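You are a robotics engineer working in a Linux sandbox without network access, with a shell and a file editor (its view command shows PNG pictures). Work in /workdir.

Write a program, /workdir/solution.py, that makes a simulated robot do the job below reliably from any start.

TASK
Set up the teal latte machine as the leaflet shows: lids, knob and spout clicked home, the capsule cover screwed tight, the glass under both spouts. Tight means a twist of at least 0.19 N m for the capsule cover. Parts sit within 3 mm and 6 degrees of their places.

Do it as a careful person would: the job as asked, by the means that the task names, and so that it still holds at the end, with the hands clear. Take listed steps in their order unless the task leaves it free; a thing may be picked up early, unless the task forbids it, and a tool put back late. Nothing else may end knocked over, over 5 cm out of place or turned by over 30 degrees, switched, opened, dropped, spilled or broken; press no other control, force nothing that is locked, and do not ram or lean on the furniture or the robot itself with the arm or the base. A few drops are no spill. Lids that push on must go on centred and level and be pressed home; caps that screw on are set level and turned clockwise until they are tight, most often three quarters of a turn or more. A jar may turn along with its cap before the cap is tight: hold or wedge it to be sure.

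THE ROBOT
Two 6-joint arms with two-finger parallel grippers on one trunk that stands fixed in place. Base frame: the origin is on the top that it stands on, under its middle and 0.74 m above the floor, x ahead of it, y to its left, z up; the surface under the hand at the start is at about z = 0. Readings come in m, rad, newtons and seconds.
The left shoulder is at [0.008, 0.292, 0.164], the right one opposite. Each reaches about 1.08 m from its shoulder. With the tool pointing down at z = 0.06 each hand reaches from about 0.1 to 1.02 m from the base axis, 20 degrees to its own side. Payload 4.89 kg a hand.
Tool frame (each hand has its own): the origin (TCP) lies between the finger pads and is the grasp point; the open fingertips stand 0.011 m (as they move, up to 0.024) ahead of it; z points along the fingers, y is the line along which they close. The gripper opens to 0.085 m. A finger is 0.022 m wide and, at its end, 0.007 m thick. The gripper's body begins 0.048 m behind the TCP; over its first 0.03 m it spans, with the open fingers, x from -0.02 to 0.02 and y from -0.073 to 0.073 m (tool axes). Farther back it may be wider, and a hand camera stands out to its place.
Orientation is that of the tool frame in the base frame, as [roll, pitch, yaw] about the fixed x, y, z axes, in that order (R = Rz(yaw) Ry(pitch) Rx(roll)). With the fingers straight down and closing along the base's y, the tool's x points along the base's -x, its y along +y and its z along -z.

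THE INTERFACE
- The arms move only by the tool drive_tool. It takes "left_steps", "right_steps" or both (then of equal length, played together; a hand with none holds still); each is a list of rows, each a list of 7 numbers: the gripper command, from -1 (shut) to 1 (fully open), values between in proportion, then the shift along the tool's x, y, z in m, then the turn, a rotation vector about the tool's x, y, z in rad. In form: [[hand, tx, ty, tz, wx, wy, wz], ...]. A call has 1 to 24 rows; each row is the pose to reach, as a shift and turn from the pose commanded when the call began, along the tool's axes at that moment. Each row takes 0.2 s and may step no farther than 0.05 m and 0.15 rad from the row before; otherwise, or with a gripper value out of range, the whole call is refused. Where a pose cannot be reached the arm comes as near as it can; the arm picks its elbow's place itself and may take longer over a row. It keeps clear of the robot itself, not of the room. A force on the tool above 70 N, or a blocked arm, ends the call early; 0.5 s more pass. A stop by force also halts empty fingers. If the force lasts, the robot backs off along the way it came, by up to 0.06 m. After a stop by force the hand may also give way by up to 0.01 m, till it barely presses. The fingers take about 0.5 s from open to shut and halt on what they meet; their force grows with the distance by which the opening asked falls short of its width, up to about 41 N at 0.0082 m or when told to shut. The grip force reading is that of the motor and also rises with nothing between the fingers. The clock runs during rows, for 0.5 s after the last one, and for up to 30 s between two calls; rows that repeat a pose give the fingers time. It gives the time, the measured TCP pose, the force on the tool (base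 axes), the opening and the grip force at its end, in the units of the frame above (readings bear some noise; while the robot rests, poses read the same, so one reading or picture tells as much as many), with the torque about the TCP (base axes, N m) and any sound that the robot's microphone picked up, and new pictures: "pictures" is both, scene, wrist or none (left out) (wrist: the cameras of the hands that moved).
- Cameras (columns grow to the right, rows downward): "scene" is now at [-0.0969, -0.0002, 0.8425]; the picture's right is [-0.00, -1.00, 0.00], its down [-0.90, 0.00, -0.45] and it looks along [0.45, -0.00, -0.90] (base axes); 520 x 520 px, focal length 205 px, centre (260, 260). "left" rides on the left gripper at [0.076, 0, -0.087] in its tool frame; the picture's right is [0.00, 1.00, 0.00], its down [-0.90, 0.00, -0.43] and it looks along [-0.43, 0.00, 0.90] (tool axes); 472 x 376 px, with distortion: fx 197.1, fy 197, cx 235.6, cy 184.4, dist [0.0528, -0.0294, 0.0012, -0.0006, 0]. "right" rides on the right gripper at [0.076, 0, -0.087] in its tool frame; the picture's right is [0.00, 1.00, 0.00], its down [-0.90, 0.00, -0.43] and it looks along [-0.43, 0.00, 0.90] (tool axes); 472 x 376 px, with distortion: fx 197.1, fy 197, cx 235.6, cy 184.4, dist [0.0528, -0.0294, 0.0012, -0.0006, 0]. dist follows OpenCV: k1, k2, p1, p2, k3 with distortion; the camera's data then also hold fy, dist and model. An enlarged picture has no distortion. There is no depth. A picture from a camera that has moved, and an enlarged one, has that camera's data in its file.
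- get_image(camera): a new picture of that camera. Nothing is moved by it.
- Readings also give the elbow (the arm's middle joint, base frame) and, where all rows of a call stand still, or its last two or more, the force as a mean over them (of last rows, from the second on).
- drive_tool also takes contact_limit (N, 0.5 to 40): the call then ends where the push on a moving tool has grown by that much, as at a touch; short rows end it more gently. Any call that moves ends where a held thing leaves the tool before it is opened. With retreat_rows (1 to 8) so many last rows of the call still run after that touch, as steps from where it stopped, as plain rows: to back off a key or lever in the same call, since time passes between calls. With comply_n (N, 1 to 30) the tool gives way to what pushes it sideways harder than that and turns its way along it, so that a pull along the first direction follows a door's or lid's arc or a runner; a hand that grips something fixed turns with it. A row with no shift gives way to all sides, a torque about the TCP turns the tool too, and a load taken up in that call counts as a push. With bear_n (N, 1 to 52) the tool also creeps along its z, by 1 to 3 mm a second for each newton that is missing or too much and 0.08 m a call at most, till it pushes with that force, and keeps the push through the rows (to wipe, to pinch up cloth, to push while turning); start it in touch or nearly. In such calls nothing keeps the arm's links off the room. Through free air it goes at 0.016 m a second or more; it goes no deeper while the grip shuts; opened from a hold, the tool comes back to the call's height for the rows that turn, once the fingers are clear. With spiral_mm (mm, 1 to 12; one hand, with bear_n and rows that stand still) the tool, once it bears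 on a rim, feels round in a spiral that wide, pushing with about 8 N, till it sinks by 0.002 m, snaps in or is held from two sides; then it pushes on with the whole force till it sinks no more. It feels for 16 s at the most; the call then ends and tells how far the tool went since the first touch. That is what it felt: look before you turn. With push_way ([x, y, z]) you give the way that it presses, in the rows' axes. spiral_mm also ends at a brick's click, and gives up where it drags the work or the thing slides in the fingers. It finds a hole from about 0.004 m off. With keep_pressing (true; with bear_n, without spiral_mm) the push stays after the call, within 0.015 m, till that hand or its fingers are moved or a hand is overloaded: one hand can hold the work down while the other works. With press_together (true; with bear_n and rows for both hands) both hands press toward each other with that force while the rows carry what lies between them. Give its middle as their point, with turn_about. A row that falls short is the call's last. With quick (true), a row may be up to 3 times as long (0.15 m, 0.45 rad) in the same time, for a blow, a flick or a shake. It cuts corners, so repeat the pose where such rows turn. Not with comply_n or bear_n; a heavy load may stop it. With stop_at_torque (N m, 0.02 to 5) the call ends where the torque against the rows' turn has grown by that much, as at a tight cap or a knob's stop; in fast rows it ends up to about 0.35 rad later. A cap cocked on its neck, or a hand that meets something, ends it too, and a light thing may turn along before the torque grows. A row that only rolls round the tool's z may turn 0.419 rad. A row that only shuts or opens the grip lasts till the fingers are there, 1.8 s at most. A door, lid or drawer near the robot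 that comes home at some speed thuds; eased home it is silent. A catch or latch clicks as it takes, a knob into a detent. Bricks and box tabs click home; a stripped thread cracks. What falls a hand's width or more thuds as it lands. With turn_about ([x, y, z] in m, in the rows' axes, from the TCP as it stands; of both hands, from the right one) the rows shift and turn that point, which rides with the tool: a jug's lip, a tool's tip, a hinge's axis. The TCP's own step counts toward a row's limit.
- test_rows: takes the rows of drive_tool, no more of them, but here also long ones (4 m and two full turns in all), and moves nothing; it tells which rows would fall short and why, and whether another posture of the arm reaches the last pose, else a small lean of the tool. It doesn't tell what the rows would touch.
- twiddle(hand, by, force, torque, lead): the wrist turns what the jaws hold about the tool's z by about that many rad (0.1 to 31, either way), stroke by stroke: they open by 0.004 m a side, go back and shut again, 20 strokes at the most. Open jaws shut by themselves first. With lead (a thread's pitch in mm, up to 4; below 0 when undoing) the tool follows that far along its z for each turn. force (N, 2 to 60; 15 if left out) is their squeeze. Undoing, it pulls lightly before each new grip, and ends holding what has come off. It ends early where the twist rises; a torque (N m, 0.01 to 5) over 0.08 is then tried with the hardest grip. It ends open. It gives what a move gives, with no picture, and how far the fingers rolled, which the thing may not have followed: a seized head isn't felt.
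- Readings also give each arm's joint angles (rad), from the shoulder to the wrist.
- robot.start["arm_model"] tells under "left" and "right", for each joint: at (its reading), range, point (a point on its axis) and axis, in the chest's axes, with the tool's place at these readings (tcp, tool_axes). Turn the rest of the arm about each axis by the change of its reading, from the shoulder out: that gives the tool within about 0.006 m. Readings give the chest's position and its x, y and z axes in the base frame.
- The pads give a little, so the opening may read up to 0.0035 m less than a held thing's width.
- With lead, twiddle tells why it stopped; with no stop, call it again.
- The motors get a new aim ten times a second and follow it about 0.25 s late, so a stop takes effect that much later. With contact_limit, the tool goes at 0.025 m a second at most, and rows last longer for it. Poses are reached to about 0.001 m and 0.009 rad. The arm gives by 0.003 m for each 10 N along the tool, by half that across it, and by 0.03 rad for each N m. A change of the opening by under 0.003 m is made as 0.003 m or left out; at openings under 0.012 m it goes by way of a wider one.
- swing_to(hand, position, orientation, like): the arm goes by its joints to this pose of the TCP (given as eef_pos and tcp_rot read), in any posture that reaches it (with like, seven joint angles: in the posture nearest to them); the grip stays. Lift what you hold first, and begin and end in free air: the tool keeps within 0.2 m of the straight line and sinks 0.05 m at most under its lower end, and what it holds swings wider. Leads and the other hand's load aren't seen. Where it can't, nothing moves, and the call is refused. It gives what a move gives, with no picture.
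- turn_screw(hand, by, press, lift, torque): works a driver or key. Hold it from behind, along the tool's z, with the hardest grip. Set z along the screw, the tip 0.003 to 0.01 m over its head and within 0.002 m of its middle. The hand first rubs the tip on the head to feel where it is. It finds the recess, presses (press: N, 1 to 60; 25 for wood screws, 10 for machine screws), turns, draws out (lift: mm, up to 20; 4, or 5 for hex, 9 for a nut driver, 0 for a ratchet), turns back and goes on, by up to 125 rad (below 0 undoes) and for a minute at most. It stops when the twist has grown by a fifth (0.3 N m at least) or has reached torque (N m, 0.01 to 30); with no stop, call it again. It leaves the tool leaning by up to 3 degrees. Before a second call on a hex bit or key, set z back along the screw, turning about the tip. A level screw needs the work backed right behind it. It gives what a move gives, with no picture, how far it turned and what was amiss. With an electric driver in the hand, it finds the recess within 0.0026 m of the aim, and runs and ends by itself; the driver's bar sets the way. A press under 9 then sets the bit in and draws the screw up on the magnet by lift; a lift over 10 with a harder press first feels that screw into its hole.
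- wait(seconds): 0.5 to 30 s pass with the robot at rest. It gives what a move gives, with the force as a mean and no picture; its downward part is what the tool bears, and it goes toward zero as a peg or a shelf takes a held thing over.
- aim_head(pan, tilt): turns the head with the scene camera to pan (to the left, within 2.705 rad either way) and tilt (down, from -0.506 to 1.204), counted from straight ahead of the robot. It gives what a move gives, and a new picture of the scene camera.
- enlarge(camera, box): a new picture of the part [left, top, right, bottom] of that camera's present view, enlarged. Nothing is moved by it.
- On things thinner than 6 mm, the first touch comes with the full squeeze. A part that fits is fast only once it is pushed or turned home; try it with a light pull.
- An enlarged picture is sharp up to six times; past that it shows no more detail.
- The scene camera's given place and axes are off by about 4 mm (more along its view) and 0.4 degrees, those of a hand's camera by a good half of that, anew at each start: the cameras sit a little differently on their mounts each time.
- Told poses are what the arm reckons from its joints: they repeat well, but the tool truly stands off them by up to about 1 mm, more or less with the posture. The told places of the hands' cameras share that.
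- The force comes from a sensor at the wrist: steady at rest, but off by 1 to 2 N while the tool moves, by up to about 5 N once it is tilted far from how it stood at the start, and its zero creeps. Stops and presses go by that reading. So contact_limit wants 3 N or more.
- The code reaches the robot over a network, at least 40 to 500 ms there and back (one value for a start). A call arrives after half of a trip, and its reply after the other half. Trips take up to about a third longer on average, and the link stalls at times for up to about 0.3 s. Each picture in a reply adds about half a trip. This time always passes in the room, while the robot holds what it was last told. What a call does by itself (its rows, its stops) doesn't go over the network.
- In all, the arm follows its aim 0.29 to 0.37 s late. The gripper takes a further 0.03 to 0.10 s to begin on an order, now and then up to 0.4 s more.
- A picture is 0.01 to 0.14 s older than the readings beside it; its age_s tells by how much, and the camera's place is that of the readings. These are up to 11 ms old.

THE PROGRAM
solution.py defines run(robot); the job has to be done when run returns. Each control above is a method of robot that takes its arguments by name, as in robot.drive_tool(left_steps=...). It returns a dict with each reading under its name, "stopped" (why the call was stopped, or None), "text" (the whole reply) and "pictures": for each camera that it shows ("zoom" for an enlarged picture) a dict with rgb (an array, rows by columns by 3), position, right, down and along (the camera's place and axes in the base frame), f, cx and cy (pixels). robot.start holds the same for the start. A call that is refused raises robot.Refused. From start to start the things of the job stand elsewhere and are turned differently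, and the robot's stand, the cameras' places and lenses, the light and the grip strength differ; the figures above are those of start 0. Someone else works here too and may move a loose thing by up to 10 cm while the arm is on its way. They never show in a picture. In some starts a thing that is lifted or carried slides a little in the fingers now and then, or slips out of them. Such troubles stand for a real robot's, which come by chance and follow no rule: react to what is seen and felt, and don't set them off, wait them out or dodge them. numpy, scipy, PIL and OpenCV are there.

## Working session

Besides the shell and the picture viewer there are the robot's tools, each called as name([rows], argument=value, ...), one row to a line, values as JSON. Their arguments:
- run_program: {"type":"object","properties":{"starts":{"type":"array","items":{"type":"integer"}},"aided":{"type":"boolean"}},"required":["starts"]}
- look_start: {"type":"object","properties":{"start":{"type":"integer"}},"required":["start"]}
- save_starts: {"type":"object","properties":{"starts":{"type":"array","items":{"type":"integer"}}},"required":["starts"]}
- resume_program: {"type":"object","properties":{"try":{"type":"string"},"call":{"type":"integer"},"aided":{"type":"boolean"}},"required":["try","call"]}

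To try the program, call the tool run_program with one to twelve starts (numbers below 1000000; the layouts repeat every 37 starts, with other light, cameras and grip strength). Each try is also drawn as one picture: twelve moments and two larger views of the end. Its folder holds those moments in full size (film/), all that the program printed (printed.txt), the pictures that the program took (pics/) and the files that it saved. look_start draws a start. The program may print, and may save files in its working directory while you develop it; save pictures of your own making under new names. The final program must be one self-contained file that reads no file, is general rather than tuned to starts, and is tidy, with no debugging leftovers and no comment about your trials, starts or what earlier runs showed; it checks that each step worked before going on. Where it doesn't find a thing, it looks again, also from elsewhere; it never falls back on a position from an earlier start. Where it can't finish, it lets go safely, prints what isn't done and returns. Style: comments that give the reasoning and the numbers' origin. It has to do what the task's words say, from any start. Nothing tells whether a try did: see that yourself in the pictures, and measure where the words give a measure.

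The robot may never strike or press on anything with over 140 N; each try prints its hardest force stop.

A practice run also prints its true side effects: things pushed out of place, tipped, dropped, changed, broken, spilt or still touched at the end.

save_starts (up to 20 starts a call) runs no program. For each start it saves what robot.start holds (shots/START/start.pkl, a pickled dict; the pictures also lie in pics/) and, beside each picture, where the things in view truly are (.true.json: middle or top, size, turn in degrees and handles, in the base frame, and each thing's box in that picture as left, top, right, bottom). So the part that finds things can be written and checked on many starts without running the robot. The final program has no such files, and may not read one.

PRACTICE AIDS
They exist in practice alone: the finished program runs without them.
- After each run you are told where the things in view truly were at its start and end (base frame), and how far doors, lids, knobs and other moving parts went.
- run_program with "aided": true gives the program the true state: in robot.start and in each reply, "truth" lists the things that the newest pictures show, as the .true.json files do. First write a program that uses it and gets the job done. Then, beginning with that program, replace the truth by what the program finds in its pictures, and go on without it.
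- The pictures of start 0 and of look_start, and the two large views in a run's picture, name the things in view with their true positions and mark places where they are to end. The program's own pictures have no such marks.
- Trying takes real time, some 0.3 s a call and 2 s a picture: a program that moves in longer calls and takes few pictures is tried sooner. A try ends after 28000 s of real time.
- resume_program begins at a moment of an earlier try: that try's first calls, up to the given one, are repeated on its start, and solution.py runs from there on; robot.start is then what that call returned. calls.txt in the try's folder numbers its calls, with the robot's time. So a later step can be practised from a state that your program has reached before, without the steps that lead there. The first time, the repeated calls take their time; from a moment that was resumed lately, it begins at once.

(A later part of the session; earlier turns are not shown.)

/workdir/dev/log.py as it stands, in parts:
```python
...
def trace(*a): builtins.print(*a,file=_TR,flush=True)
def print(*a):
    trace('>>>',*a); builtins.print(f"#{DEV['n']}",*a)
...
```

```bash
cd /workdir && python3 - <<'E'
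import re,glob,collections
T=collections.defaultdict(list);F=collections.defaultdict(list)
for f in sorted(glob.glob('runs/02[0-6]*/trace.txt')):
    dropped=set()
    for l in open(f):
        m=re.search(r'Trouble: the (.*) has slipped',l)
        if m: dropped.add(m[1])
        m=re.search(r'identify .* -> ([\d.]+) ([a-z ]+) \[.*?\] lean (\d+) vs truth \[(.*?)\]',l)
        if m and m[2] in dropped and float(m[1])>.45:
            d=[float(x) for x in m[4].split()]; off=(d[0]**2+d[1]**2)**.5
            (T if off<(80 if m[2] in('water tank','suction tube','milk container','milk spout','glass') else 35) else F)[m[2]].append((float(m[1]),int(m[3])))
for k in T: print(k,'TRUE',' '.join(f'{w:.2f}@{l}' for w,l in sorted(T[k])[:22]),'| FALSE',' '.join(f'{w:.2f}@{l}' for w,l in sorted(F[k])[-8:]))
E
grep -h rummage runs/026*/trace.txt | sed 's/  */ /g' | awk '{for(i=1;i<=NF;i++) if($i=="->") w=$(i+1); if (w>.42) print}' | cut -c1-150; grep -h rummage runs/026*/trace.txt | wc -l
```

```text
milk spout TRUE 0.54@90 0.56@90 0.56@90 0.56@90 0.56@90 0.56@90 0.60@90 0.60@90 0.62@90 0.62@90 0.62@90 0.64@90 0.64@90 0.65@90 0.69@0 0.69@90 0.72@6 0.72@168 0.74@168 0.74@168 0.77@168 | FALSE 
milk container TRUE 0.56@0 0.58@0 0.64@0 0.64@0 0.65@0 0.68@0 0.68@0 0.70@0 0.72@0 0.74@90 0.75@90 0.77@0 | FALSE 
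drip grid TRUE 0.50@180 0.53@180 0.54@180 0.55@180 0.56@180 0.72@0 0.74@0 0.74@0 0.76@0 0.76@0 0.76@0 0.80@0 0.81@0 0.81@0 0.82@0 | FALSE 
tank lid TRUE 0.47@0 0.57@0 0.60@0 0.67@3 0.68@3 0.69@0 0.73@0 0.74@0 0.78@0 0.78@0 0.79@0 0.79@0 | FALSE 
capsule TRUE 0.56@106 0.57@106 0.58@0 0.59@106 0.60@106 0.61@0 0.62@106 0.63@2 0.65@106 0.67@106 0.68@0 0.70@106 0.70@106 0.72@106 0.75@0 0.76@106 | FALSE 
water tank TRUE 0.57@90 0.69@0 0.76@90 | FALSE 0.47@90 0.49@90
capsule cover TRUE 0.48@90 0.52@90 0.55@90 0.57@90 0.58@150 0.58@150 0.59@90 0.59@90 0.62@150 0.64@90 0.65@90 0.65@180 0.66@150 0.68@150 0.69@90 0.70@90 0.71@90 0.72@180 0.73@0 0.73@88 0.74@0 0.75@0 | FALSE 
drip tray TRUE 0.51@0 0.61@0 0.62@0 0.62@0 0.66@0 0.67@0 0.70@0 0.72@0 | FALSE 
froth knob TRUE 0.65@180 0.68@180 0.74@180 0.75@180 0.77@0 0.78@0 0.78@90 0.78@90 0.78@90 0.79@0 0.81@90 0.82@90 0.83@90 0.85@90 | FALSE 0.46@90 0.50@90 0.51@90 0.61@90
glass TRUE 0.47@86 0.55@86 0.71@0 | FALSE 
frothing lid TRUE 0.72@90 0.74@0 0.77@0 0.78@0 0.79@0 0.80@90 0.82@0 0.82@0 0.82@0 0.83@0 0.83@0 0.84@0 | FALSE 0.46@90 0.47@90 0.52@90
suction tube TRUE 0.79@88 0.79@88 0.79@88 0.83@88 0.83@88 0.85@88 | FALSE 0.46@88 0.47@88 0.49@88 0.51@88 0.52@88 0.55@88 0.57@88
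 #129 rummage drip tray 3 views at [335.24 37.03 27.8 ] -> 0.54 lean 100 off [ 5.74 205.29 14.46] true tilt 0 23 s
 #248 rummage tank lid 3 views at [ 458.87 -163.57 24.75] -> 0.74 lean 0 off [-0.4 -0.15 1.41] true tilt 0 28 s
 #430 rummage capsule cover 3 views at [ 404.71 -241.27 27.5 ] -> 0.68 lean 108 off [-0.95 -0.38 1.6 ] true tilt 111 33 s
 #640 rummage frothing lid 3 views at [271.27 57.24 38. ] -> 0.79 lean 29 off [0.07 0.21 1.2 ] true tilt 30 40 s
 #719 rummage suction tube 3 views at [ 305.93 -125.48 0. ] -> 0.60 lean 88 off [13.68 -0.22 0.74] true tilt 88 13 s
 #195 rummage drip grid 3 views at [357.36 164.99 28.04] -> 0.70 lean 1 off [ 0.47 0.03 -0.35] true tilt 0 21 s
 #345 rummage tank lid 3 views at [366.6 -24.79 28.07] -> 0.76 lean 1 off [ 0.04 0.1 -0.03] true tilt 0 29 s
 #674 rummage suction tube 3 views at [313.29 195.18 0. ] -> 0.43 lean 89 off [ 90.01 -31.75 18.41] true tilt 88 13 s
 #835 rummage froth knob 3 views at [ 487.39 -138.5 14. ] -> 0.53 lean 177 off [ 0.73 0.76 -2.88] true tilt 0 9 s
 #309 rummage drip grid 3 views at [416.55 210.72 34.19] -> 0.69 lean 27 off [ 0.22 -0.31 -1.07] true tilt 27 24 s
 #482 rummage tank lid 2 views at [256.62 97.22 0. ] -> 0.66 lean 23 off [-0.62 0.09 -0.01] true tilt 23 28 s
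 #918 rummage capsule cover 3 views at [410.11 23.94 174.91] -> 0.45 lean 1 off [-0.02 0.35 -1.54] true tilt 0 31 s
 #199 rummage drip grid 2 views at [210.88 85.64 34.19] -> 0.70 lean 28 off [ 0.47 -0.21 -0.06] true tilt 28 21 s
 #524 rummage capsule cover 3 views at [ 305.01 -104.68 27.62] -> 0.62 lean 0 off [-0.15 -0.47 0.04] true tilt 0 33 s
 #667 rummage frothing lid 3 views at [307.71 85.3 27.48] -> 0.51 lean 126 off [-0.88 3.41 1.9 ] true tilt 50 38 s
40
```

```bash
cd /workdir && echo --296; grep -v "^        0\.\|review\|go_and_see\|search" runs/026_start296/trace.txt | awk '/SPILL drip tray/{f=1} f' | cut -c1-170 | head -24; echo ...;  grep -v "^        0\.\|review\|go_and_see\|search" runs/026_start296/trace.txt | awk '/SPILL capsule at/{f=1} f' | cut -c1-170 | head -14; echo --303;  grep -v "^        0\.\|review\|go_and_see\|search" runs/026_start303/trace.txt | awk '/SPILL capsule cover/{f=1} f' | grep "rummage\|landed" | cut -c1-170 | head -10
```

```text
--296
#87 == SPILL drip tray at 115 10
#88 t=201 == lose drip tray 
    landed drip tray -> [109, 16, 40] foot 28 tilt 0
>>> Trouble: the drip tray has slipped out of the fingers.
#90 t=204 == back_off
#100 t=220 == tiles
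    #108 identify drip tray -> 0.42 drip tray [253.75 554.44  24.  ] lean 180 vs truth [-128.25  725.44   -4.  ] 3.9
    #111 identify drip tray -> 0.42 drip tray [254.08 553.83  24.  ] lean 180 vs truth [-127.92  724.83   -4.  ] 3.9
    #116 identify drip tray -> 0.33 drip tray [199.65 457.78  28.  ] lean 90 vs truth [-182.35  628.78    0.  ] 4.4
    #120 identify drip tray -> 0.42 drip tray [242.21 554.42  24.  ] lean 180 vs truth [-139.79  725.42   -4.  ] 3.8
    #122 identify drip tray -> 0.33 drip tray [230.5  553.47   0.  ] lean 0 vs truth [-151.5   724.47  -28.  ] 4.2
    #129 rummage drip tray 3 views at [335.24  37.03  27.8 ] -> 0.54 lean 100 off [  5.74 205.29  14.46] true tilt 0 23 s
#129 t=291 == detour drip tray
#129 t=291 == righting drip tray
#130 t=318 == detour drip tray
#130 t=318 == righting drip tray
#130 t=318 == wind_up
#130 t=318 == back_off
#130 t=318 == back_off
#141 t=318 == detour water tank
#141 t=318 == take capsule cover [right cost 2.3 tilt 0 w 55 BENCH]
    #144 measure capsule cover met 0.79 moved [ 0.9  0.6 -0.5] [-0.    0.01 -0.01] vs truth [ 0.1  -0.38 -0.69] 0.5
    #147 measure capsule cover met 0.81 moved [ 0.07 -0.1  -0.34] [0.04 0.   0.53] vs truth [ 0.17 -0.48 -0.53] 1.0
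    #151 measure_load capsule cover met 0.76 moved [-0.1  -0.14 -0.45] [0.09 0.08 0.08] vs truth [-0.74 -0.35 -0.34] 0.5
...
#613 == SPILL capsule at 148 -5
#614 t=893 == lose capsule 
    landed capsule -> [163, 65, 15] foot -14 tilt 107
>>> Trouble: the capsule has slipped out of the fingers.
#616 t=897 == back_off
#629 t=912 == tiles
    #636 identify capsule -> 0.57 capsule [ 436.83 -235.5    17.8 ] lean 106 vs truth [ 9.83 -7.5  31.8 ] 0.0
#636 t=912 == detour capsule
#636 t=912 == righting capsule
#636 t=912 == detour capsule
#636 t=912 == righting capsule
#636 t=912 == wind_up
#636 t=912 == back_off
#636 t=912 == back_off
--303
    landed capsule cover -> [62, -88, 51] foot 24 tilt 8
    #918 rummage capsule cover 3 views at [410.11  23.94 174.91] -> 0.45 lean 1 off [-0.02  0.35 -1.54] true tilt 0 31 s
    #931 rummage capsule cover 2 views at [339.56 122.22  27.95] -> 0.26 lean 88 off [ -74.59   73.53 -129.72] true tilt 0 31 s
    #938 rummage capsule cover 3 views at [429.56 122.75  27.85] -> 0.36 lean 86 off [  49.81  129.58 -141.9 ] true tilt 0 31 s
    #945 rummage capsule cover 3 views at [340.69 -67.78  28.04] -> 0.31 lean 97 off [ -72.06 -103.38 -143.61] true tilt 0 34 s
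    #951 rummage capsule cover 3 views at [430.69 -67.24  27.93] -> 0.26 lean 93 off [ -16.5  -104.41 -146.65] true tilt 0 35 s
    #1024 rummage capsule cover 2 views at [339.56 122.22  27.95] -> 0.21 lean 85 off [ -74.68   72.16 -130.03] true tilt 0 32 s
    #1031 rummage capsule cover 3 views at [429.56 122.75  27.85] -> 0.38 lean 87 off [  47.33  106.02 -137.02] true tilt 0 31 s
    #1038 rummage capsule cover 3 views at [340.69 -67.78  28.04] -> 0.32 lean 95 off [ -72.96 -103.56 -142.83] true tilt 0 35 s
    #1044 rummage capsule cover 3 views at [430.69 -67.24  27.93] -> 0.19 lean 58 off [  72.42  -64.6  -157.53] true tilt 0 34 s
```

```bash
cd /workdir && wc -l src/*.py && cat tools/build.py && cat src/e_find.py
```

```text
    89 src/a_geom.py
   162 src/b_shape.py
   292 src/c_kit.py
   255 src/d_view.py
   309 src/e_find.py
   231 src/f_arm.py
   260 src/g_cell.py
   292 src/h_plan.py
   246 src/i_look.py
   378 src/j_job.py
  2514 total
import sys,glob
parts=sorted(glob.glob('/workdir/src/*.py'))+['/workdir/dev/%s.py'%n for n in sys.argv[1:]]
open('/workdir/solution.py','w').write(''.join(open(p).read() for p in parts))
compile(open('/workdir/solution.py').read(),'solution.py','exec')
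print('built',sum(1 for _ in open('/workdir/solution.py')),'lines')


# ---------------------------------------------------------- finding things

# The job's share of the bench, in cells of 1 cm.
CELLS = np.array([(x, y, 0) for x in np.arange(-.03, .7, .01) for y in np.arange(-.54, .63, .01)])
# Hues as log(red / green) and log(blue / green), less those of the bench's top in the same
# picture. That takes out the light and the camera's colour cast.
HUES = [('bench', 0, 0), ('clear', .03, .06), ('grey', .15, .12), ('cream', .19, .02), ('teal', -.3, .15),
        ('teal', -.1, .16), ('brown', .36, -.23), ('brown', .58, -.45), ('purple', .6, .85)]
# A shape that lies right has 0.6 to 0.9 of its edges met, one that lies wrong less than half.
SEEN = .5
# The merit of a right guess is 0.5 to 0.8; a wrong one gets near that only on another thing, which that then claims.
FOUND = .45
# How far a first guess may be off: shift (m) and turn (rad) in level axes, the camera's own errors included.
GUESSED = np.array([5, 5, 1.5, .3, .3, 4]) * MM_DEG
# The same, as a rule and at the worst, by a camera whose mount is known: on the bench, and stuck in a hole or a seat.
ON_BENCH = np.array([[4, 4, .7, .15, .15, 3], [6, 6, .3, 0, 0, 5]]) * MM_DEG
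STUCK = np.array([[3, 3, .7, 1.5, 1.5, 3], [3, 3, .7, 2.5, 2.5, 5]]) * MM_DEG
# Leaning on something, by a guess that is made in steps of 12 degrees.
HEAPED = np.array([[3, 3, 3, 3, 3, 3], [4, 4, 5, 6, 6, 4]]) * MM_DEG
# Just let go in its seat. Between the pads, with y from one to the other; a round head may also roll there.
LET_GO = np.array([[2, 2, 1.5, 1.5, 1.5, 2], [4, 4, 3, 4, 4, 4]]) * MM_DEG
IN_HAND = np.array([[.4, .6, .5, .4, .3, .5], [4, .6, 5, .6, 5, .6]]) * MM_DEG
BY_ITS_HEAD = np.array([[.4, .6, .5, .4, .3, .5], [4, .6, 5, 2, 3, 4]]) * MM_DEG
# Closing in on a seat: the whole machine, and then the host with its play.
AS_A_WHOLE = np.array([1.5, 1.5, .7, .15, .15, .7]) * MM_DEG
WITH_PLAY = np.array([[1, 1, .4, .1, .1, .7], [2, 2, .5, .2, .2, 1.2]]) * MM_DEG


def without(places, *things):
    return {thing: pose for thing, pose in places.items() if thing not in things}


def at(image, pixels):
    return image[np.rint(pixels[:, 1]).astype(int), np.rint(pixels[:, 0]).astype(int)]


class Search:
    """One view, made ready for trying a thing at many places: its hues, and its edges where nothing known shows."""

    def __init__(self, view):
        # The tolerances below, which count in pixels, suit at most 0.9 of them to the millimetre.
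        sight = np.r_[(view.size / 2 - view.centre) / view.f, 1]
        scale = view.f * max(-sight @ view.pose[2, :3], .3) / view.pose[2, 3]
        self.view = view = view.shrunk(min(1., 900 / scale))
        self.cells = CELLS[clearance(CELLS + 3 * MM * UP, without(view.places, BENCH)) > 8 * MM]
        self.open = self.unexplained()
        hues = view.tints(1.2, 8)[..., 1:]
        bare = at(hues, self.showing(0)[1])
        bare = bare[::1 + len(bare) // 400]
        # The bench's top has one hue all over, so that is the commonest.
        alike = np.linalg.norm(bare[:, None] - bare, axis=2) < .03
        bench = np.median(bare[alike[alike.sum(1).argmax()]], 0) if len(bare) else 0
        self.hue = self.open * np.argmin([((hues - bench - np.float32(hue[1:])) ** 2).sum(2) for hue in HUES], 0)
        view.crests[:, ~self.open] = UNSEEN

    def unexplained(self):
        """The pixels that show neither the robot nor a thing that is known."""
        view = self.view
        columns, rows = view.size // 4
        grid = (np.dstack(np.meshgrid(range(columns), range(rows))).reshape(-1, 2) + .5) * view.size / (columns, rows)
        rays = np.c_[(grid - view.centre) / view.f, np.ones(len(grid))]
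        depths = view.pose[2, 3] / np.maximum(-rays @ view.pose[2, :3], .2)
        free = np.uint8(~view.hidden(rays * depths[:, None])).reshape(rows, columns)
        free = cv2.resize(free, tuple(view.size), interpolation=cv2.INTER_NEAREST) > 0
        free[[0, -1]] = free[:, [0, -1]] = False
        return free

    def showing(self, height):
        """The points at this height over the free cells that show in the view, with their pixels and depths."""
        points = self.cells + height * UP
        in_camera = apply(inv(self.view.pose), points)
        pixels = self.view.pixels(in_camera)
        keep = self.view.inside(pixels) & (in_camera[:, 2] > .05)
        keep[keep] = at(self.open, pixels[keep])
        return points[keep], pixels[keep], in_camera[keep, 2]

    def blobs(self, colours, height, radius, fill):
        """The points at this height where a patch of about this radius has these colours, the likeliest first.

        A thin thing fills only so much of the patch.
        """
        points, pixels, depths = self.showing(height)
        sums = cv2.integral(np.uint8(np.isin(self.hue, [k for k, hue in enumerate(HUES) if hue[0] in colours])))

        def share(reach):
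            half = np.maximum(reach * self.view.f / depths, 1.5)[:, None]
            low, high = (np.clip(np.rint(pixels + side * half), 0, self.view.size) for side in (-1, 1))
            a, b, c, d = (at(sums, np.c_[x[:, 0], y[:, 1]]) for x in (low, high) for y in (low, high))
            return (a - b - c + d) / (high - low).prod(1)

        # A wall has the colour all round, a part only in the middle.
        merits = share(.45 * radius) + share(.8 * radius) - 1.5 * share(2 * radius)
        for _ in range(6):
            if merits.max(initial=0) < .3 * fill:
                return
            best = points[merits.argmax()]
            yield best
            merits[np.linalg.norm(points - best, axis=1) < max(.8 * radius, .025)] = 0

    def guesses(self, thing, rest, yaws, spot=None, reach=.02):
        """(share of its edges that are roughly met, pose) for a thing that rests in this way, the best first.

        It is tried within reach of this spot, or else of wherever its colours show.
        """
        hull = apply(rest, thing.shape.hull)
        middle = (hull.min(0) + hull.max(0)) / 2
        radius = np.hypot(*(hull - middle)[:, :2].T).max()
        fill = min(1., .8 * cv2.contourArea(cv2.convexHull(np.float32(hull[:, :2] / radius))))
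        step, reach = max(2.5 * MM, radius / 40, reach / 18), max(reach, .5 * radius)
        steps = np.arange(-reach, reach + MM, step)
        camera, out = inv(self.view.pose), []
        offsets = np.array([(x, y, 0) for x in steps for y in steps])
        # The capsule's underside is of grey foil.
        colours = thing.colours + ('grey',) * (thing is CAPSULE and fallen(rest))
        for blob in self.blobs(colours, middle[2], radius, fill) if spot is None else [spot]:
            best = 0, None
            for yaw in np.arange(yaws[0], yaws[1] + 1e-3, min(2.2 * step / radius, 20 * DEG)):
                pose = standing(*blob[:2], yaw) @ shift(-middle[0], -middle[1]) @ rest
                _, points, normals, weight = self.view.facing(thing.shape, camera @ pose)
                some = np.s_[::1 + len(points) // 80]
                met = self.view.roughly_met(points[some] + offsets[:, None] @ camera[:3, :3].T, normals[some], weight[some])
                best = max(best, (met.max(), shift(*offsets[met.argmax()]) @ pose), key=lambda guess: guess[0])
            out.append(best)
        return sorted(out, key=lambda guess: -guess[0])


def middle_of(thing, pose):
    """A level frame in the middle of a thing."""
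    return shift(*apply(pose, thing.shape.hull).mean(0))


def kept_level(thing, pose, found):
    """The pose, slid and turned over what it stands on as far as it was found to be."""
    before, after = middle_of(thing, pose), middle_of(thing, found)
    return standing(*after[:2, 3], yaw_of(found @ inv(pose)), before[2, 3]) @ inv(before) @ pose


def judge(views, thing, pose):
    """A thing's pose by the best of these views, the share of its edges that they meet, and how much they show.

    The last is 1 for each sharp view of the whole thing.
    """
    shares = np.array([visible(view, thing.shape, pose) for view in views])
    # A view is sharp with 0.8 pixels to the millimetre, or with 40 across the thing.
    scales = np.array([view.f / norm(view.pose[:3, 3] - pose[:3, 3]) for view in views])
    weights = shares ** 2 * np.minimum(1, scales * max(1 / 800, thing.radius / 60))
    best = [k for k in np.argsort(-weights)[:3] if shares[k] > .4]
    if not best:
        return pose, 0., 0.
    reaches = max(7, 60 * thing.radius), 5, 3, 2, 1.2
    fits = [refit(views[k], thing.shape, pose, GUESSED, reaches, middle_of(thing, pose)) for k in best]
    met = np.average([met for _, met in fits], weights=weights[best])
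    return kept_level(thing, pose, fits[0][0]), met, weights[best].sum()


def merit(met, shown):
    """The share of a thing's edges that are met, drawn towards chance where little of it shows."""
    return (met * shown + UNSEEN * .2) / (shown + .2)


def candidates(rests, views):
    """(merit, thing, pose) for all that looks like a thing in one of its rests, the best first."""
    guesses, judged = [], []
    for search in map(Search, views):
        for thing, rest, yaws in rests:
            guesses += [(rough, thing, pose) for rough, pose in search.guesses(thing, rest, yaws)[:3] if rough > .3]
    for _, thing, pose in sorted(guesses, key=lambda guess: -guess[0]):
        if not any(other is thing and alike(thing, pose, found) for _, other, found in judged):
            found, met, shown = judge(views, thing, pose)
            judged.append((merit(met, shown), thing, found))
    return sorted(judged, key=lambda candidate: -candidate[0])


def find_leaflet(view, pose):
    """The leaflet's pose by a view of the scene camera; this pose, if it doesn't show."""
    view.places = without(view.places, LEAFLET, ROOM)
    fits = [(pose, SEEN), judge([view], LEAFLET, pose)]
    # Its panels repeat every 84 mm and have a printed frame: a fit that lies on those meets up to 0.9 of the edges.
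    if fits[1][1] < .93:
        guesses = [pose] + [guess for *_, guess in candidates([(LEAFLET, *LEAFLET.rests[0])], [view])[:2]]
        fits += [judge([view], LEAFLET, guess @ shift(.084 * step, back))
                 for guess in guesses for step in range(-2, 3) for back in (-.015, 0, .015)]
    return max(fits, key=lambda result: result[1] - .3 * norm(result[0][:3, 3] - pose[:3, 3]))[0]


def locate(view, thing, pose):
    """A thing's pose by a sharp view, from a guess up to 12 mm off, and the share of its edges met."""
    if not lies_flat(thing, pose):
        return seek(view, thing.shape, pose, STUCK, middle_of(thing, pose))
    found, met = seek(view, thing.shape, pose, ON_BENCH, middle_of(thing, pose))
    return kept_level(thing, pose, found), met


def identify(view, rests, hunch):
    """(merit, thing, pose) for the thing, in one of its rests, that best explains a sharp view of a hunch's place."""
    def fitted(guesses):
        fits = [(thing, *locate(view, thing, pose)) for thing, pose in guesses]
        return [(merit(met, visible(view, thing.shape, pose) ** 2), thing, pose, met)
                for thing, pose, met in fits if vacant(thing, pose, view.places)]

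    def evidence(rival):
        """The edges that are met beyond what a wrong attitude meets. Most things that fall stay upright."""
        _, thing, pose, met = rival
        return view.edges(thing.shape, inv(view.pose) @ pose)[4].sum() * (met - .35) * (1 if fallen(pose) else 1.15)

    search, spot = Search(view), middle_of(*hunch)[:3, 3]
    guesses = sorted(((rough, thing, pose) for thing, rest, yaws in rests
                      for rough, pose in search.guesses(thing, rest, yaws, spot)), key=lambda guess: -guess[0])
    rivals = fitted([hunch] + [guess[1:] for guess in guesses[:5]])
    _, best, *_ = max(rivals, key=lambda rival: rival[0], default=(0, None))
    # The share of edges that are met would favour an attitude that shows nothing but an outline.
    rivals += fitted([(thing, pose) for _, thing, pose in guesses[5:] if thing is best])
    worth, thing, pose = max((rival for rival in rivals if rival[1] is best), key=evidence, default=(0, *hunch))[:3]
    return worth, thing, floor_first(view, thing, pose) if thing in (TANK, CONTAINER) else pose


def heaps(part):
    """The rests of a part that lies on the machine's base, 28 mm up, or that leans on something."""
    for rest, _ in part.rests + part.falls:
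        yield raised(rest, .028)
        for lean, axis in itertools.product((12, -12, 24, -24, 36, -36), np.eye(3)[:2]):
            pose = turn(*axis * lean * DEG) @ rest
            yield raised(pose, -part.shape.heights(pose)[0])


def rummage(views, part, hunch):
    """(merit, pose) for a fallen part within 60 mm of this pose, even if something holds it off the bench.

    With so many attitudes to choose from, one picture always offers a wrong one that fits. Several have to agree.
    """
    def gap(pose):
        return clearance(apply(pose, part.shape.samples[::4, :3]), without(views[0].places, BENCH)).min()

    def agreed(pose, ray):
        about = middle_of(part, pose)
        terms = [(view, part.shape, lambda x, seen=inv(view.pose) @ about: seen @ nudge(x) @ inv(about) @ pose)
                 for view in views]
        # How far off it lies along its first line of sight is the least certain.
        x, met = max((fit(terms, HEAPED[1], (6, 4, 3, 2, 1.2, .8, .8), np.r_[ray * depth, 0, 0, 0])
                      for depth in (-.012, 0, .012)), key=lambda result: result[1])
        pose = about @ nudge(x) @ inv(about) @ pose
        return merit(met, sum(visible(view, part.shape, pose) ** 2 for view in views) / 2), pose

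    found = [agreed(hunch, UP)]
    for view in views[:2]:
        bare = copy.copy(view)
        bare.places = {}
        search, spot = Search(bare), middle_of(part, hunch)[:3, 3]
        guesses = [guess for rest in heaps(part) for guess in search.guesses(part, rest, (0, 2 * math.pi), spot, .06)]
        for _, pose in sorted((guess for guess in guesses if abs(gap(guess[1])) < .011), key=lambda guess: -guess[0])[:6]:
            pose, _ = seek(view, part.shape, pose, HEAPED, middle_of(part, pose), 0)
            found.append(agreed(pose, unit(pose[:3, 3] - view.pose[:3, 3])))
    possible = [(worth, pose) for worth, pose in found if gap(pose) > -6 * MM and part.shape.heights(pose)[0] > -4 * MM]
    worth, pose = max(possible, key=lambda result: result[0] - .03 * fallen(result[1]), default=(0, hunch))
    return worth, floor_first(views[0], part, pose) if part in (TANK, CONTAINER) else pose


def floor_first(view, vessel, pose):
    """A vessel's pose, turned end for end if it lies and its floor shows at the other end.

    Both ends have the same outline, but the floor darkens the last 4 mm of the upper wall, by 2 to 20 %.
    Seen aslant, that band is up to 7 mm wide.
    """
    up, half = np.rint(pose[2, :2]), vessel.shape.blocks[0][1][:2]
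    wall = [[(*(up + side * up[::-1]) * half, z) for side in np.linspace(-.7, .7, 40)] for z in np.arange(2.5, 9) * MM]

    def band(pose):
        light = cv2.remap(view.tints(.8, 8), np.float32(view.project(apply(pose, wall))), None, cv2.INTER_LINEAR)[..., 0]
        return np.median(light[2:] - light[:-2], axis=1).max()

    other = pose @ shift(z=vessel.height) @ turn(*up * math.pi)
    return other if norm(up) == 1 and band(other) > band(pose) + .015 else pose


def alike(thing, a, b):
    step = inv(a) @ b
    return norm(step[:3, 3]) < 5 * MM and lean_of(step) < .2 and abs(wrap(yaw_of(step), thing.period or 1e-9)) < .1


def on_bench(thing, pose):
    return thing.shape.heights(pose)[0] < 3.5 * MM


def lies_flat(thing, pose):
    """Whether a thing rests on the bench alone, in one of its own attitudes."""
    return on_bench(thing, pose) and any(norm(pose[2, :3] - rest[2, :3]) < .06 for rest, _ in thing.rests + thing.falls)


def fallen(pose):
    return lean_of(pose) > 45 * DEG


def vacant(thing, pose, places):
    """Whether none of these things stands on the bench where this one would."""
    if ROOM in places and thing in PARTS:
        # The riser's place is known only to 10 mm.
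        riser = blocks_of({ROOM: places[ROOM]})[0]
        if block_gaps(middle_of(thing, pose)[:3, 3], *riser) < -10 * MM:
            return False
    points = np.vstack([thing.shape.hull, [frame[:3, 3] for frame, _ in thing.shape.blocks]])
    others = {other: there for other, there in without(places, BENCH, ROOM).items() if on_bench(other, there)}
    # A thin thing can't reach deep into another one, so those are compared by their footprints.
    own, *prints = [cv2.convexHull(np.float32(apply(there, other.shape.hull)[:, :2] / MM))
                    for other, there in [(thing, pose), *without(others, MACHINE, MAST).items()]]
    shared = any(cv2.intersectConvexConvex(own, other)[0] > .4 * min(map(cv2.contourArea, (own, other)))
                 for other in prints)
    return not on_bench(thing, pose) or not shared and clearance(apply(pose, points), others).min() > -3 * MM
```

```bash
cd /workdir && cat src/i_look.py
```

```text
# -------------------------------------------------------------- surveying

# A square of the bench, to be searched in one picture, and the places of such squares.
PATCH = Thing('patch', Shape().mark(110, 110, 0, 10).mark(55, 55, 0, 10))
PATCHES = [shift(x, y) for x in (.1, .3, .5) for y in (-.42, -.22, -.02, .18, .36, .54)]
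# From this merit on, a guess is worth a close look.
HUNCH = .33


class Surveyor(Planner):
    """Finds the things: the scene camera gives hunches, which a hand's camera confirms."""

    def __init__(self, robot):
        super().__init__(robot)
        self.ready = False
        self.unfound = set()
        # Where a fallen part has been looked for from several sides.
        self.dug = []

    def idle(self, hand, rests):
        """Bring an arm into one of these rests; if need be, the other arm makes way first."""
        other = self.other(hand)
        for aside in [other.joints, *self.rests(other)[:5]]:
            if self.gets_to(other, [aside]) and self.gets_to(hand, rests):
                return
        raise Trouble(f'no free way for the {hand.side} hand')

    def retire(self, *hands):
        for hand in hands:
            self.idle(hand, self.rests(hand)[:6])

    # --- looking

    def middle_view(self):
        """The scene camera's view of the middle of the bench, up to the leaflet's height."""
        return self.look(None, [(x, y, z) for x, z in ((.2, 0), (.72, .38)) for y in (-.3, .32)], 0)

    def tiles(self):
        """The scene camera's view of the whole bench, in six pictures that overlap."""
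        return [self.look(None, [(x + a, y + b, 0) for a in (-.17, .17) for b in (-.19, .19)], 0)
                for x in (.15, .45) for y in (-.34, .02, .38)]

    def glance(self, thing, pose, hands, margin):
        """A picture of a thing by the first of these cameras that has it in sight as it stands; or None."""
        for hand in hands:
            view = self.outlook(hand)
            sight = view.pose[:3, 3] - pose[:3, 3]
            # At six times, a hand's camera has 1.8 pixels to the millimetre at 0.65 m.
            near = hand is None or norm(sight) < min(.65, 1.5 * sight[2])
            if near and visible(view, thing.shape, pose) > (.6 if thing in (MACHINE, LEAFLET) else .9):
                return self.look(hand, apply(pose, thing.shape.hull), margin)
        return None

    def eye_at(self, hand, point, distance, heading, slant):
        """The tool pose from which the hand's camera looks at this point, this far off the vertical.

        The point is put 15 degrees above the picture's middle, where the fingers don't hide it.
        """
        sight = unit(hand.camera.on_carrier[:3, :3] @ (0, -math.tan(15 * DEG), 1))
        tool = turn(z=heading) @ turn(y=math.pi - slant + math.asin(-sight[0]))
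        return shift(*point) @ tool @ shift(*-(hand.camera.on_carrier[:3, 3] + distance * sight))

    def go_and_see(self, hand, thing, pose, margin, headings=np.arange(8) * 45 * DEG, distance=.38):
        """A picture of a thing from the place that shows most of it for the least way; or None."""
        self.retire(self.other(hand))
        points = apply(pose, thing.shape.hull)
        # Seen from 24 degrees off the vertical, both the top and the sides of a thing show well.
        slants, headings = np.transpose(list(itertools.product(np.array([24, 12, 36]) * DEG, headings)))
        joints = hand.solve([self.eye_at(hand, (points.min(0) + points.max(0)) / 2, distance, heading, slant)
                             for slant, heading in zip(slants, headings)])
        free = self.space(hand).gaps(joints, hand.width, hand.load) > .025
        ways = np.abs(joints - hand.joints) @ (1, 1, 1, .5, .5, .3) + 4 * np.abs(slants - 24 * DEG)
        merits = {k: visible(self.outlook(hand, joints[k]), thing.shape, pose) - .02 * ways[k]
                  for k in np.flatnonzero(free)}
        best = [joints[k] for k in sorted(merits, key=merits.get, reverse=True)[:3] if merits[k] > .2]
        return self.look(hand, points, margin) if self.gets_to(hand, best) else None

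    def handiest(self, pose):
        """The hands, a free and near one first."""
        return sorted(self.hands, key=lambda hand: (bool(hand.load), norm(hand.base * hand.mirror - pose[:3, 3])))

    def look_round(self, hand, thing, pose, margin):
        """Pictures of a thing from three sides, the machine's front among them, as far as the hand gets there."""
        headings = yaw_of(self.places[MACHINE]) + (90 - hand.mirror[1] * np.array([0, -80, 80])) * DEG
        return list(filter(None, (self.go_and_see(hand, thing, pose, margin, heading + np.array([0, -.3, .3]), .33)
                                  for heading in headings)))

    def close_look(self, thing, pose, margin, closer=False):
        """A picture of a thing by a hand's camera; or None."""
        hands = self.handiest(pose)
        views = (self.go_and_see(hand, thing, pose, margin, distance=.28 if closer else .38) for hand in hands)
        return not closer and self.glance(thing, pose, hands, margin) or next(filter(None, views), None)

    # --- the cameras' mounts

    def calibrate(self, hand):
        """Find how the hand's camera really sits, from views of the machine from three sides."""
        machine = self.places[MACHINE]
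        views = self.look_round(hand, MACHINE, machine, .02)
        if len(views) < 2:
            raise Trouble(f'the {hand.side} hand finds no way round the machine')
        spread = np.r_[(10, 10, .3, .03, .03, 1) * MM_DEG, (3.5, 3.5, 3.5, .25, .25, .25) * MM_DEG]
        # The machine may be 20 mm off and the camera 10 mm, as far as from one edge to the next. Each picture
        # by itself shows the sum of both errors; the camera's share turns with the hand, which tells them apart.
        shares, sums, starts = [], [], [np.zeros(12)]
        for view in views:
            found, _ = seek(view, MACHINE.shape, machine, (GUESSED, spread[:6]), machine, 0)
            shares.append(np.c_[(inv(view.told) @ machine)[:2, :2], -np.eye(2)])
            sums.append((inv(view.pose) @ found - inv(view.told) @ machine)[:2, 3])
            starts.append(np.r_[(inv(machine) @ found)[:3, 3], np.zeros(9)])
        for some in (views, *itertools.combinations(views, 2)):
            share, total = (np.concatenate([rows[views.index(view)] for view in some]) for rows in (shares, sums))
            starts.append(np.eye(12)[:, [0, 1, 6, 7]] @ np.linalg.lstsq(share, total, rcond=None)[0])
        terms = [(view, MACHINE.shape, lambda x, view=view: inv(view.told @ nudge(x[6:])) @ machine @ nudge(x[:6]))
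                 for view in views]
        x, met = max((fit(terms, spread, (7, 5, 3, 2, 1.2, .8, .8), start) for start in starts),
                     key=lambda result: result[1])
        if met < SEEN:
            raise Trouble(f'the {hand.side} camera does not show the machine where it was found')
        hand.camera.mount[:] = x[6:]
        self.places[MACHINE] = machine @ nudge(x[:6])

    def get_bearings(self):
        """Find the machine and the leaflet, and by the machine how the three cameras sit."""
        for thing in (MACHINE, LEAFLET, ROOM):
            self.places.pop(thing, None)
        views = [self.middle_view()]
        for hand in (*self.hands, None):
            for worth, thing, pose in candidates(self.attitudes([MACHINE, LEAFLET]), views):
                if worth > FOUND and vacant(thing, pose, self.places):
                    self.places.setdefault(thing, pose)
            if MACHINE in self.places and LEAFLET in self.places:
                break
            if hand is None:
                raise Trouble('the machine and its leaflet are not both in sight')
            self.retire(hand)
            views = [self.middle_view(), self.look(hand, [(.2, -.5, 0), (.2, .5, 0), (.7, 0, .4)], 0)]
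        self.places[ROOM] = self.places[LEAFLET] = find_leaflet(views[0], self.places[LEAFLET])
        # The hunches keep the shoulders off the tall things while the hands go round the machine.
        self.hunches = []
        self.suspect(self.tiles())
        guessed = self.places[MACHINE]
        for hand in self.hands:
            self.calibrate(hand)
        self.retire(*self.hands)
        view, machine = self.middle_view(), self.places[MACHINE]
        # The scene camera's error shifts all things about alike.
        error = shift(*machine[:3, 3] - guessed[:3, 3])
        self.hunches = [(thing, error @ pose) for thing, pose in self.hunches]
        start = np.r_[(inv(view.told) @ error @ view.pose)[:3, 3], view.mount[3:]]
        terms = [(view, MACHINE.shape, lambda x: inv(view.told @ nudge(x)) @ machine)]
        # The base has edges only 4 mm apart, so the fit is also begun a little to each side.
        spread = (4, 4, 6, .4, .4, .4) * MM_DEG
        mount, met = max((fit(terms, spread, (5, 5, 3, 2, 1.2, 1), start + side * step)
                          for step in np.diag(spread)[:3] for side in (-1, 0, 1)), key=lambda result: result[1])
        if met < SEEN:
            raise Trouble('the scene camera does not show the machine where the hands saw it')
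        self.scene.mount[:] = mount
        # The room goes by the first picture, now with the camera's true pose: since then the leaflet may have been moved.
        self.places[ROOM] = self.places[LEAFLET] = find_leaflet(views[0], error @ self.places[LEAFLET])
        self.ready = True

    # --- keeping track

    def suspect(self, views):
        self.hunches += [(thing, pose) for worth, thing, pose in candidates(self.attitudes(self.missing()), views)
                         if worth > HUNCH]

    def review(self):
        """Someone else works here too: see that what stands loose, and is in sight, has stayed where it was."""
        for thing, pose in without(self.places, BENCH, MAST, LEAFLET, ROOM).items():
            view = on_bench(thing, pose) and self.glance(thing, pose, [*self.hands, None], .015)
            if view:
                found, met, _ = judge([view], thing, pose)
                if met < .4 or norm(found[:3, 3] - pose[:3, 3]) > 5 * MM:
                    self.lose(thing, pose)
        if view := self.glance(LEAFLET, self.places[LEAFLET], [None], .1):
            self.places[LEAFLET] = find_leaflet(view, self.places[LEAFLET])

    def follow_hunches(self):
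        """Take a close look at each hunch, a closer one where that leaves a doubt, and keep what they show."""
        while hunches := self.open_hunches():
            hunch = thing, pose = hunches[0]
            for closer in (False, True):
                worth, view = 0, self.close_look(*hunch, .04, closer)
                if view:
                    view.places = without(self.with_seated({**self.places, hunch[0]: hunch[1]}), hunch[0])
                    worth, thing, pose = identify(view, self.attitudes(self.missing()), hunch)
                aside = norm((middle_of(thing, pose) - middle_of(*hunch))[:2, 3]) > .015
                if aside or not HUNCH < worth <= FOUND:
                    break
            self.tried.append(hunch)
            # A part that has fallen next to something and fits none of its attitudes well may be held up by it.
            if thing in self.dropped and worth < .55 and self.dig_out(thing, pose if worth > HUNCH else hunch[1]):
                continue
            # Far from the picture's middle, only a very good fit is taken without a second look.
            if worth > (.7 if aside else FOUND):
                self.places[thing] = pose
                self.with_seated(self.places)
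            elif aside and worth > HUNCH:
                self.hunches.insert(0, (thing, pose))

    def dig_out(self, part, pose):
        """Look from several sides for a part that may lean or lie on something here. Tells whether it was found."""
        middle, others = middle_of(part, pose)[:3, 3], self.with_seated(without(self.places, BENCH))
        if (part not in PARTS or MACHINE not in others or clearance(apply(pose, part.shape.hull), others).min() > .03
                or any(norm(middle - spot) < .035 for spot in self.dug)):
            return False
        self.dug.append(middle)
        views = []
        for hand in self.handiest(pose):
            views += self.look_round(hand, part, pose, .06) if len(views) < 2 else []
        for view in views:
            view.places = others
        worth, pose = rummage(views, part, pose) if len(views) > 1 else (0, pose)
        if worth > FOUND:
            self.places[part] = pose
        return worth > FOUND

    def survey(self, part):
        """Know where everything is. What has been searched for in vain is searched for again when its turn comes."""
        if not self.ready:
            self.get_bearings()
        self.review()
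        self.follow_hunches()
        sought = set(self.missing()) - self.unfound | {MACHINE, part}
        for patch in [None] + sorted(PATCHES, key=lambda patch: min(norm(patch[:3, 3] - point) for point in self.trail)):
            if not sought & set(self.missing()):
                break
            if patch is None:
                self.retire(*[hand for hand in self.hands if not hand.load])
            self.suspect([self.middle_view(), *self.tiles()] if patch is None
                         else list(filter(None, [self.close_look(PATCH, patch, .03)])))
            self.follow_hunches()
            # What lies on the machine's base doesn't stand out in the pictures of the bench.
            for x, y in itertools.product((-.095, .095), (-.045, .045)) if patch is None else ():
                if part in self.dropped and part in self.missing() and MACHINE in self.places:
                    self.dig_out(part, self.places[MACHINE] @ shift(x, y, .028))
        self.hunches, self.tried, self.dug, self.unfound = [], [], [], set(self.missing())
        for thing in {MACHINE, part} & self.unfound:
            # Next time it is also looked for lying down.
            self.dropped.add(thing)
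            self.failures[thing] += 1
            raise Trouble(f'the {thing.name} is nowhere to be seen')
```

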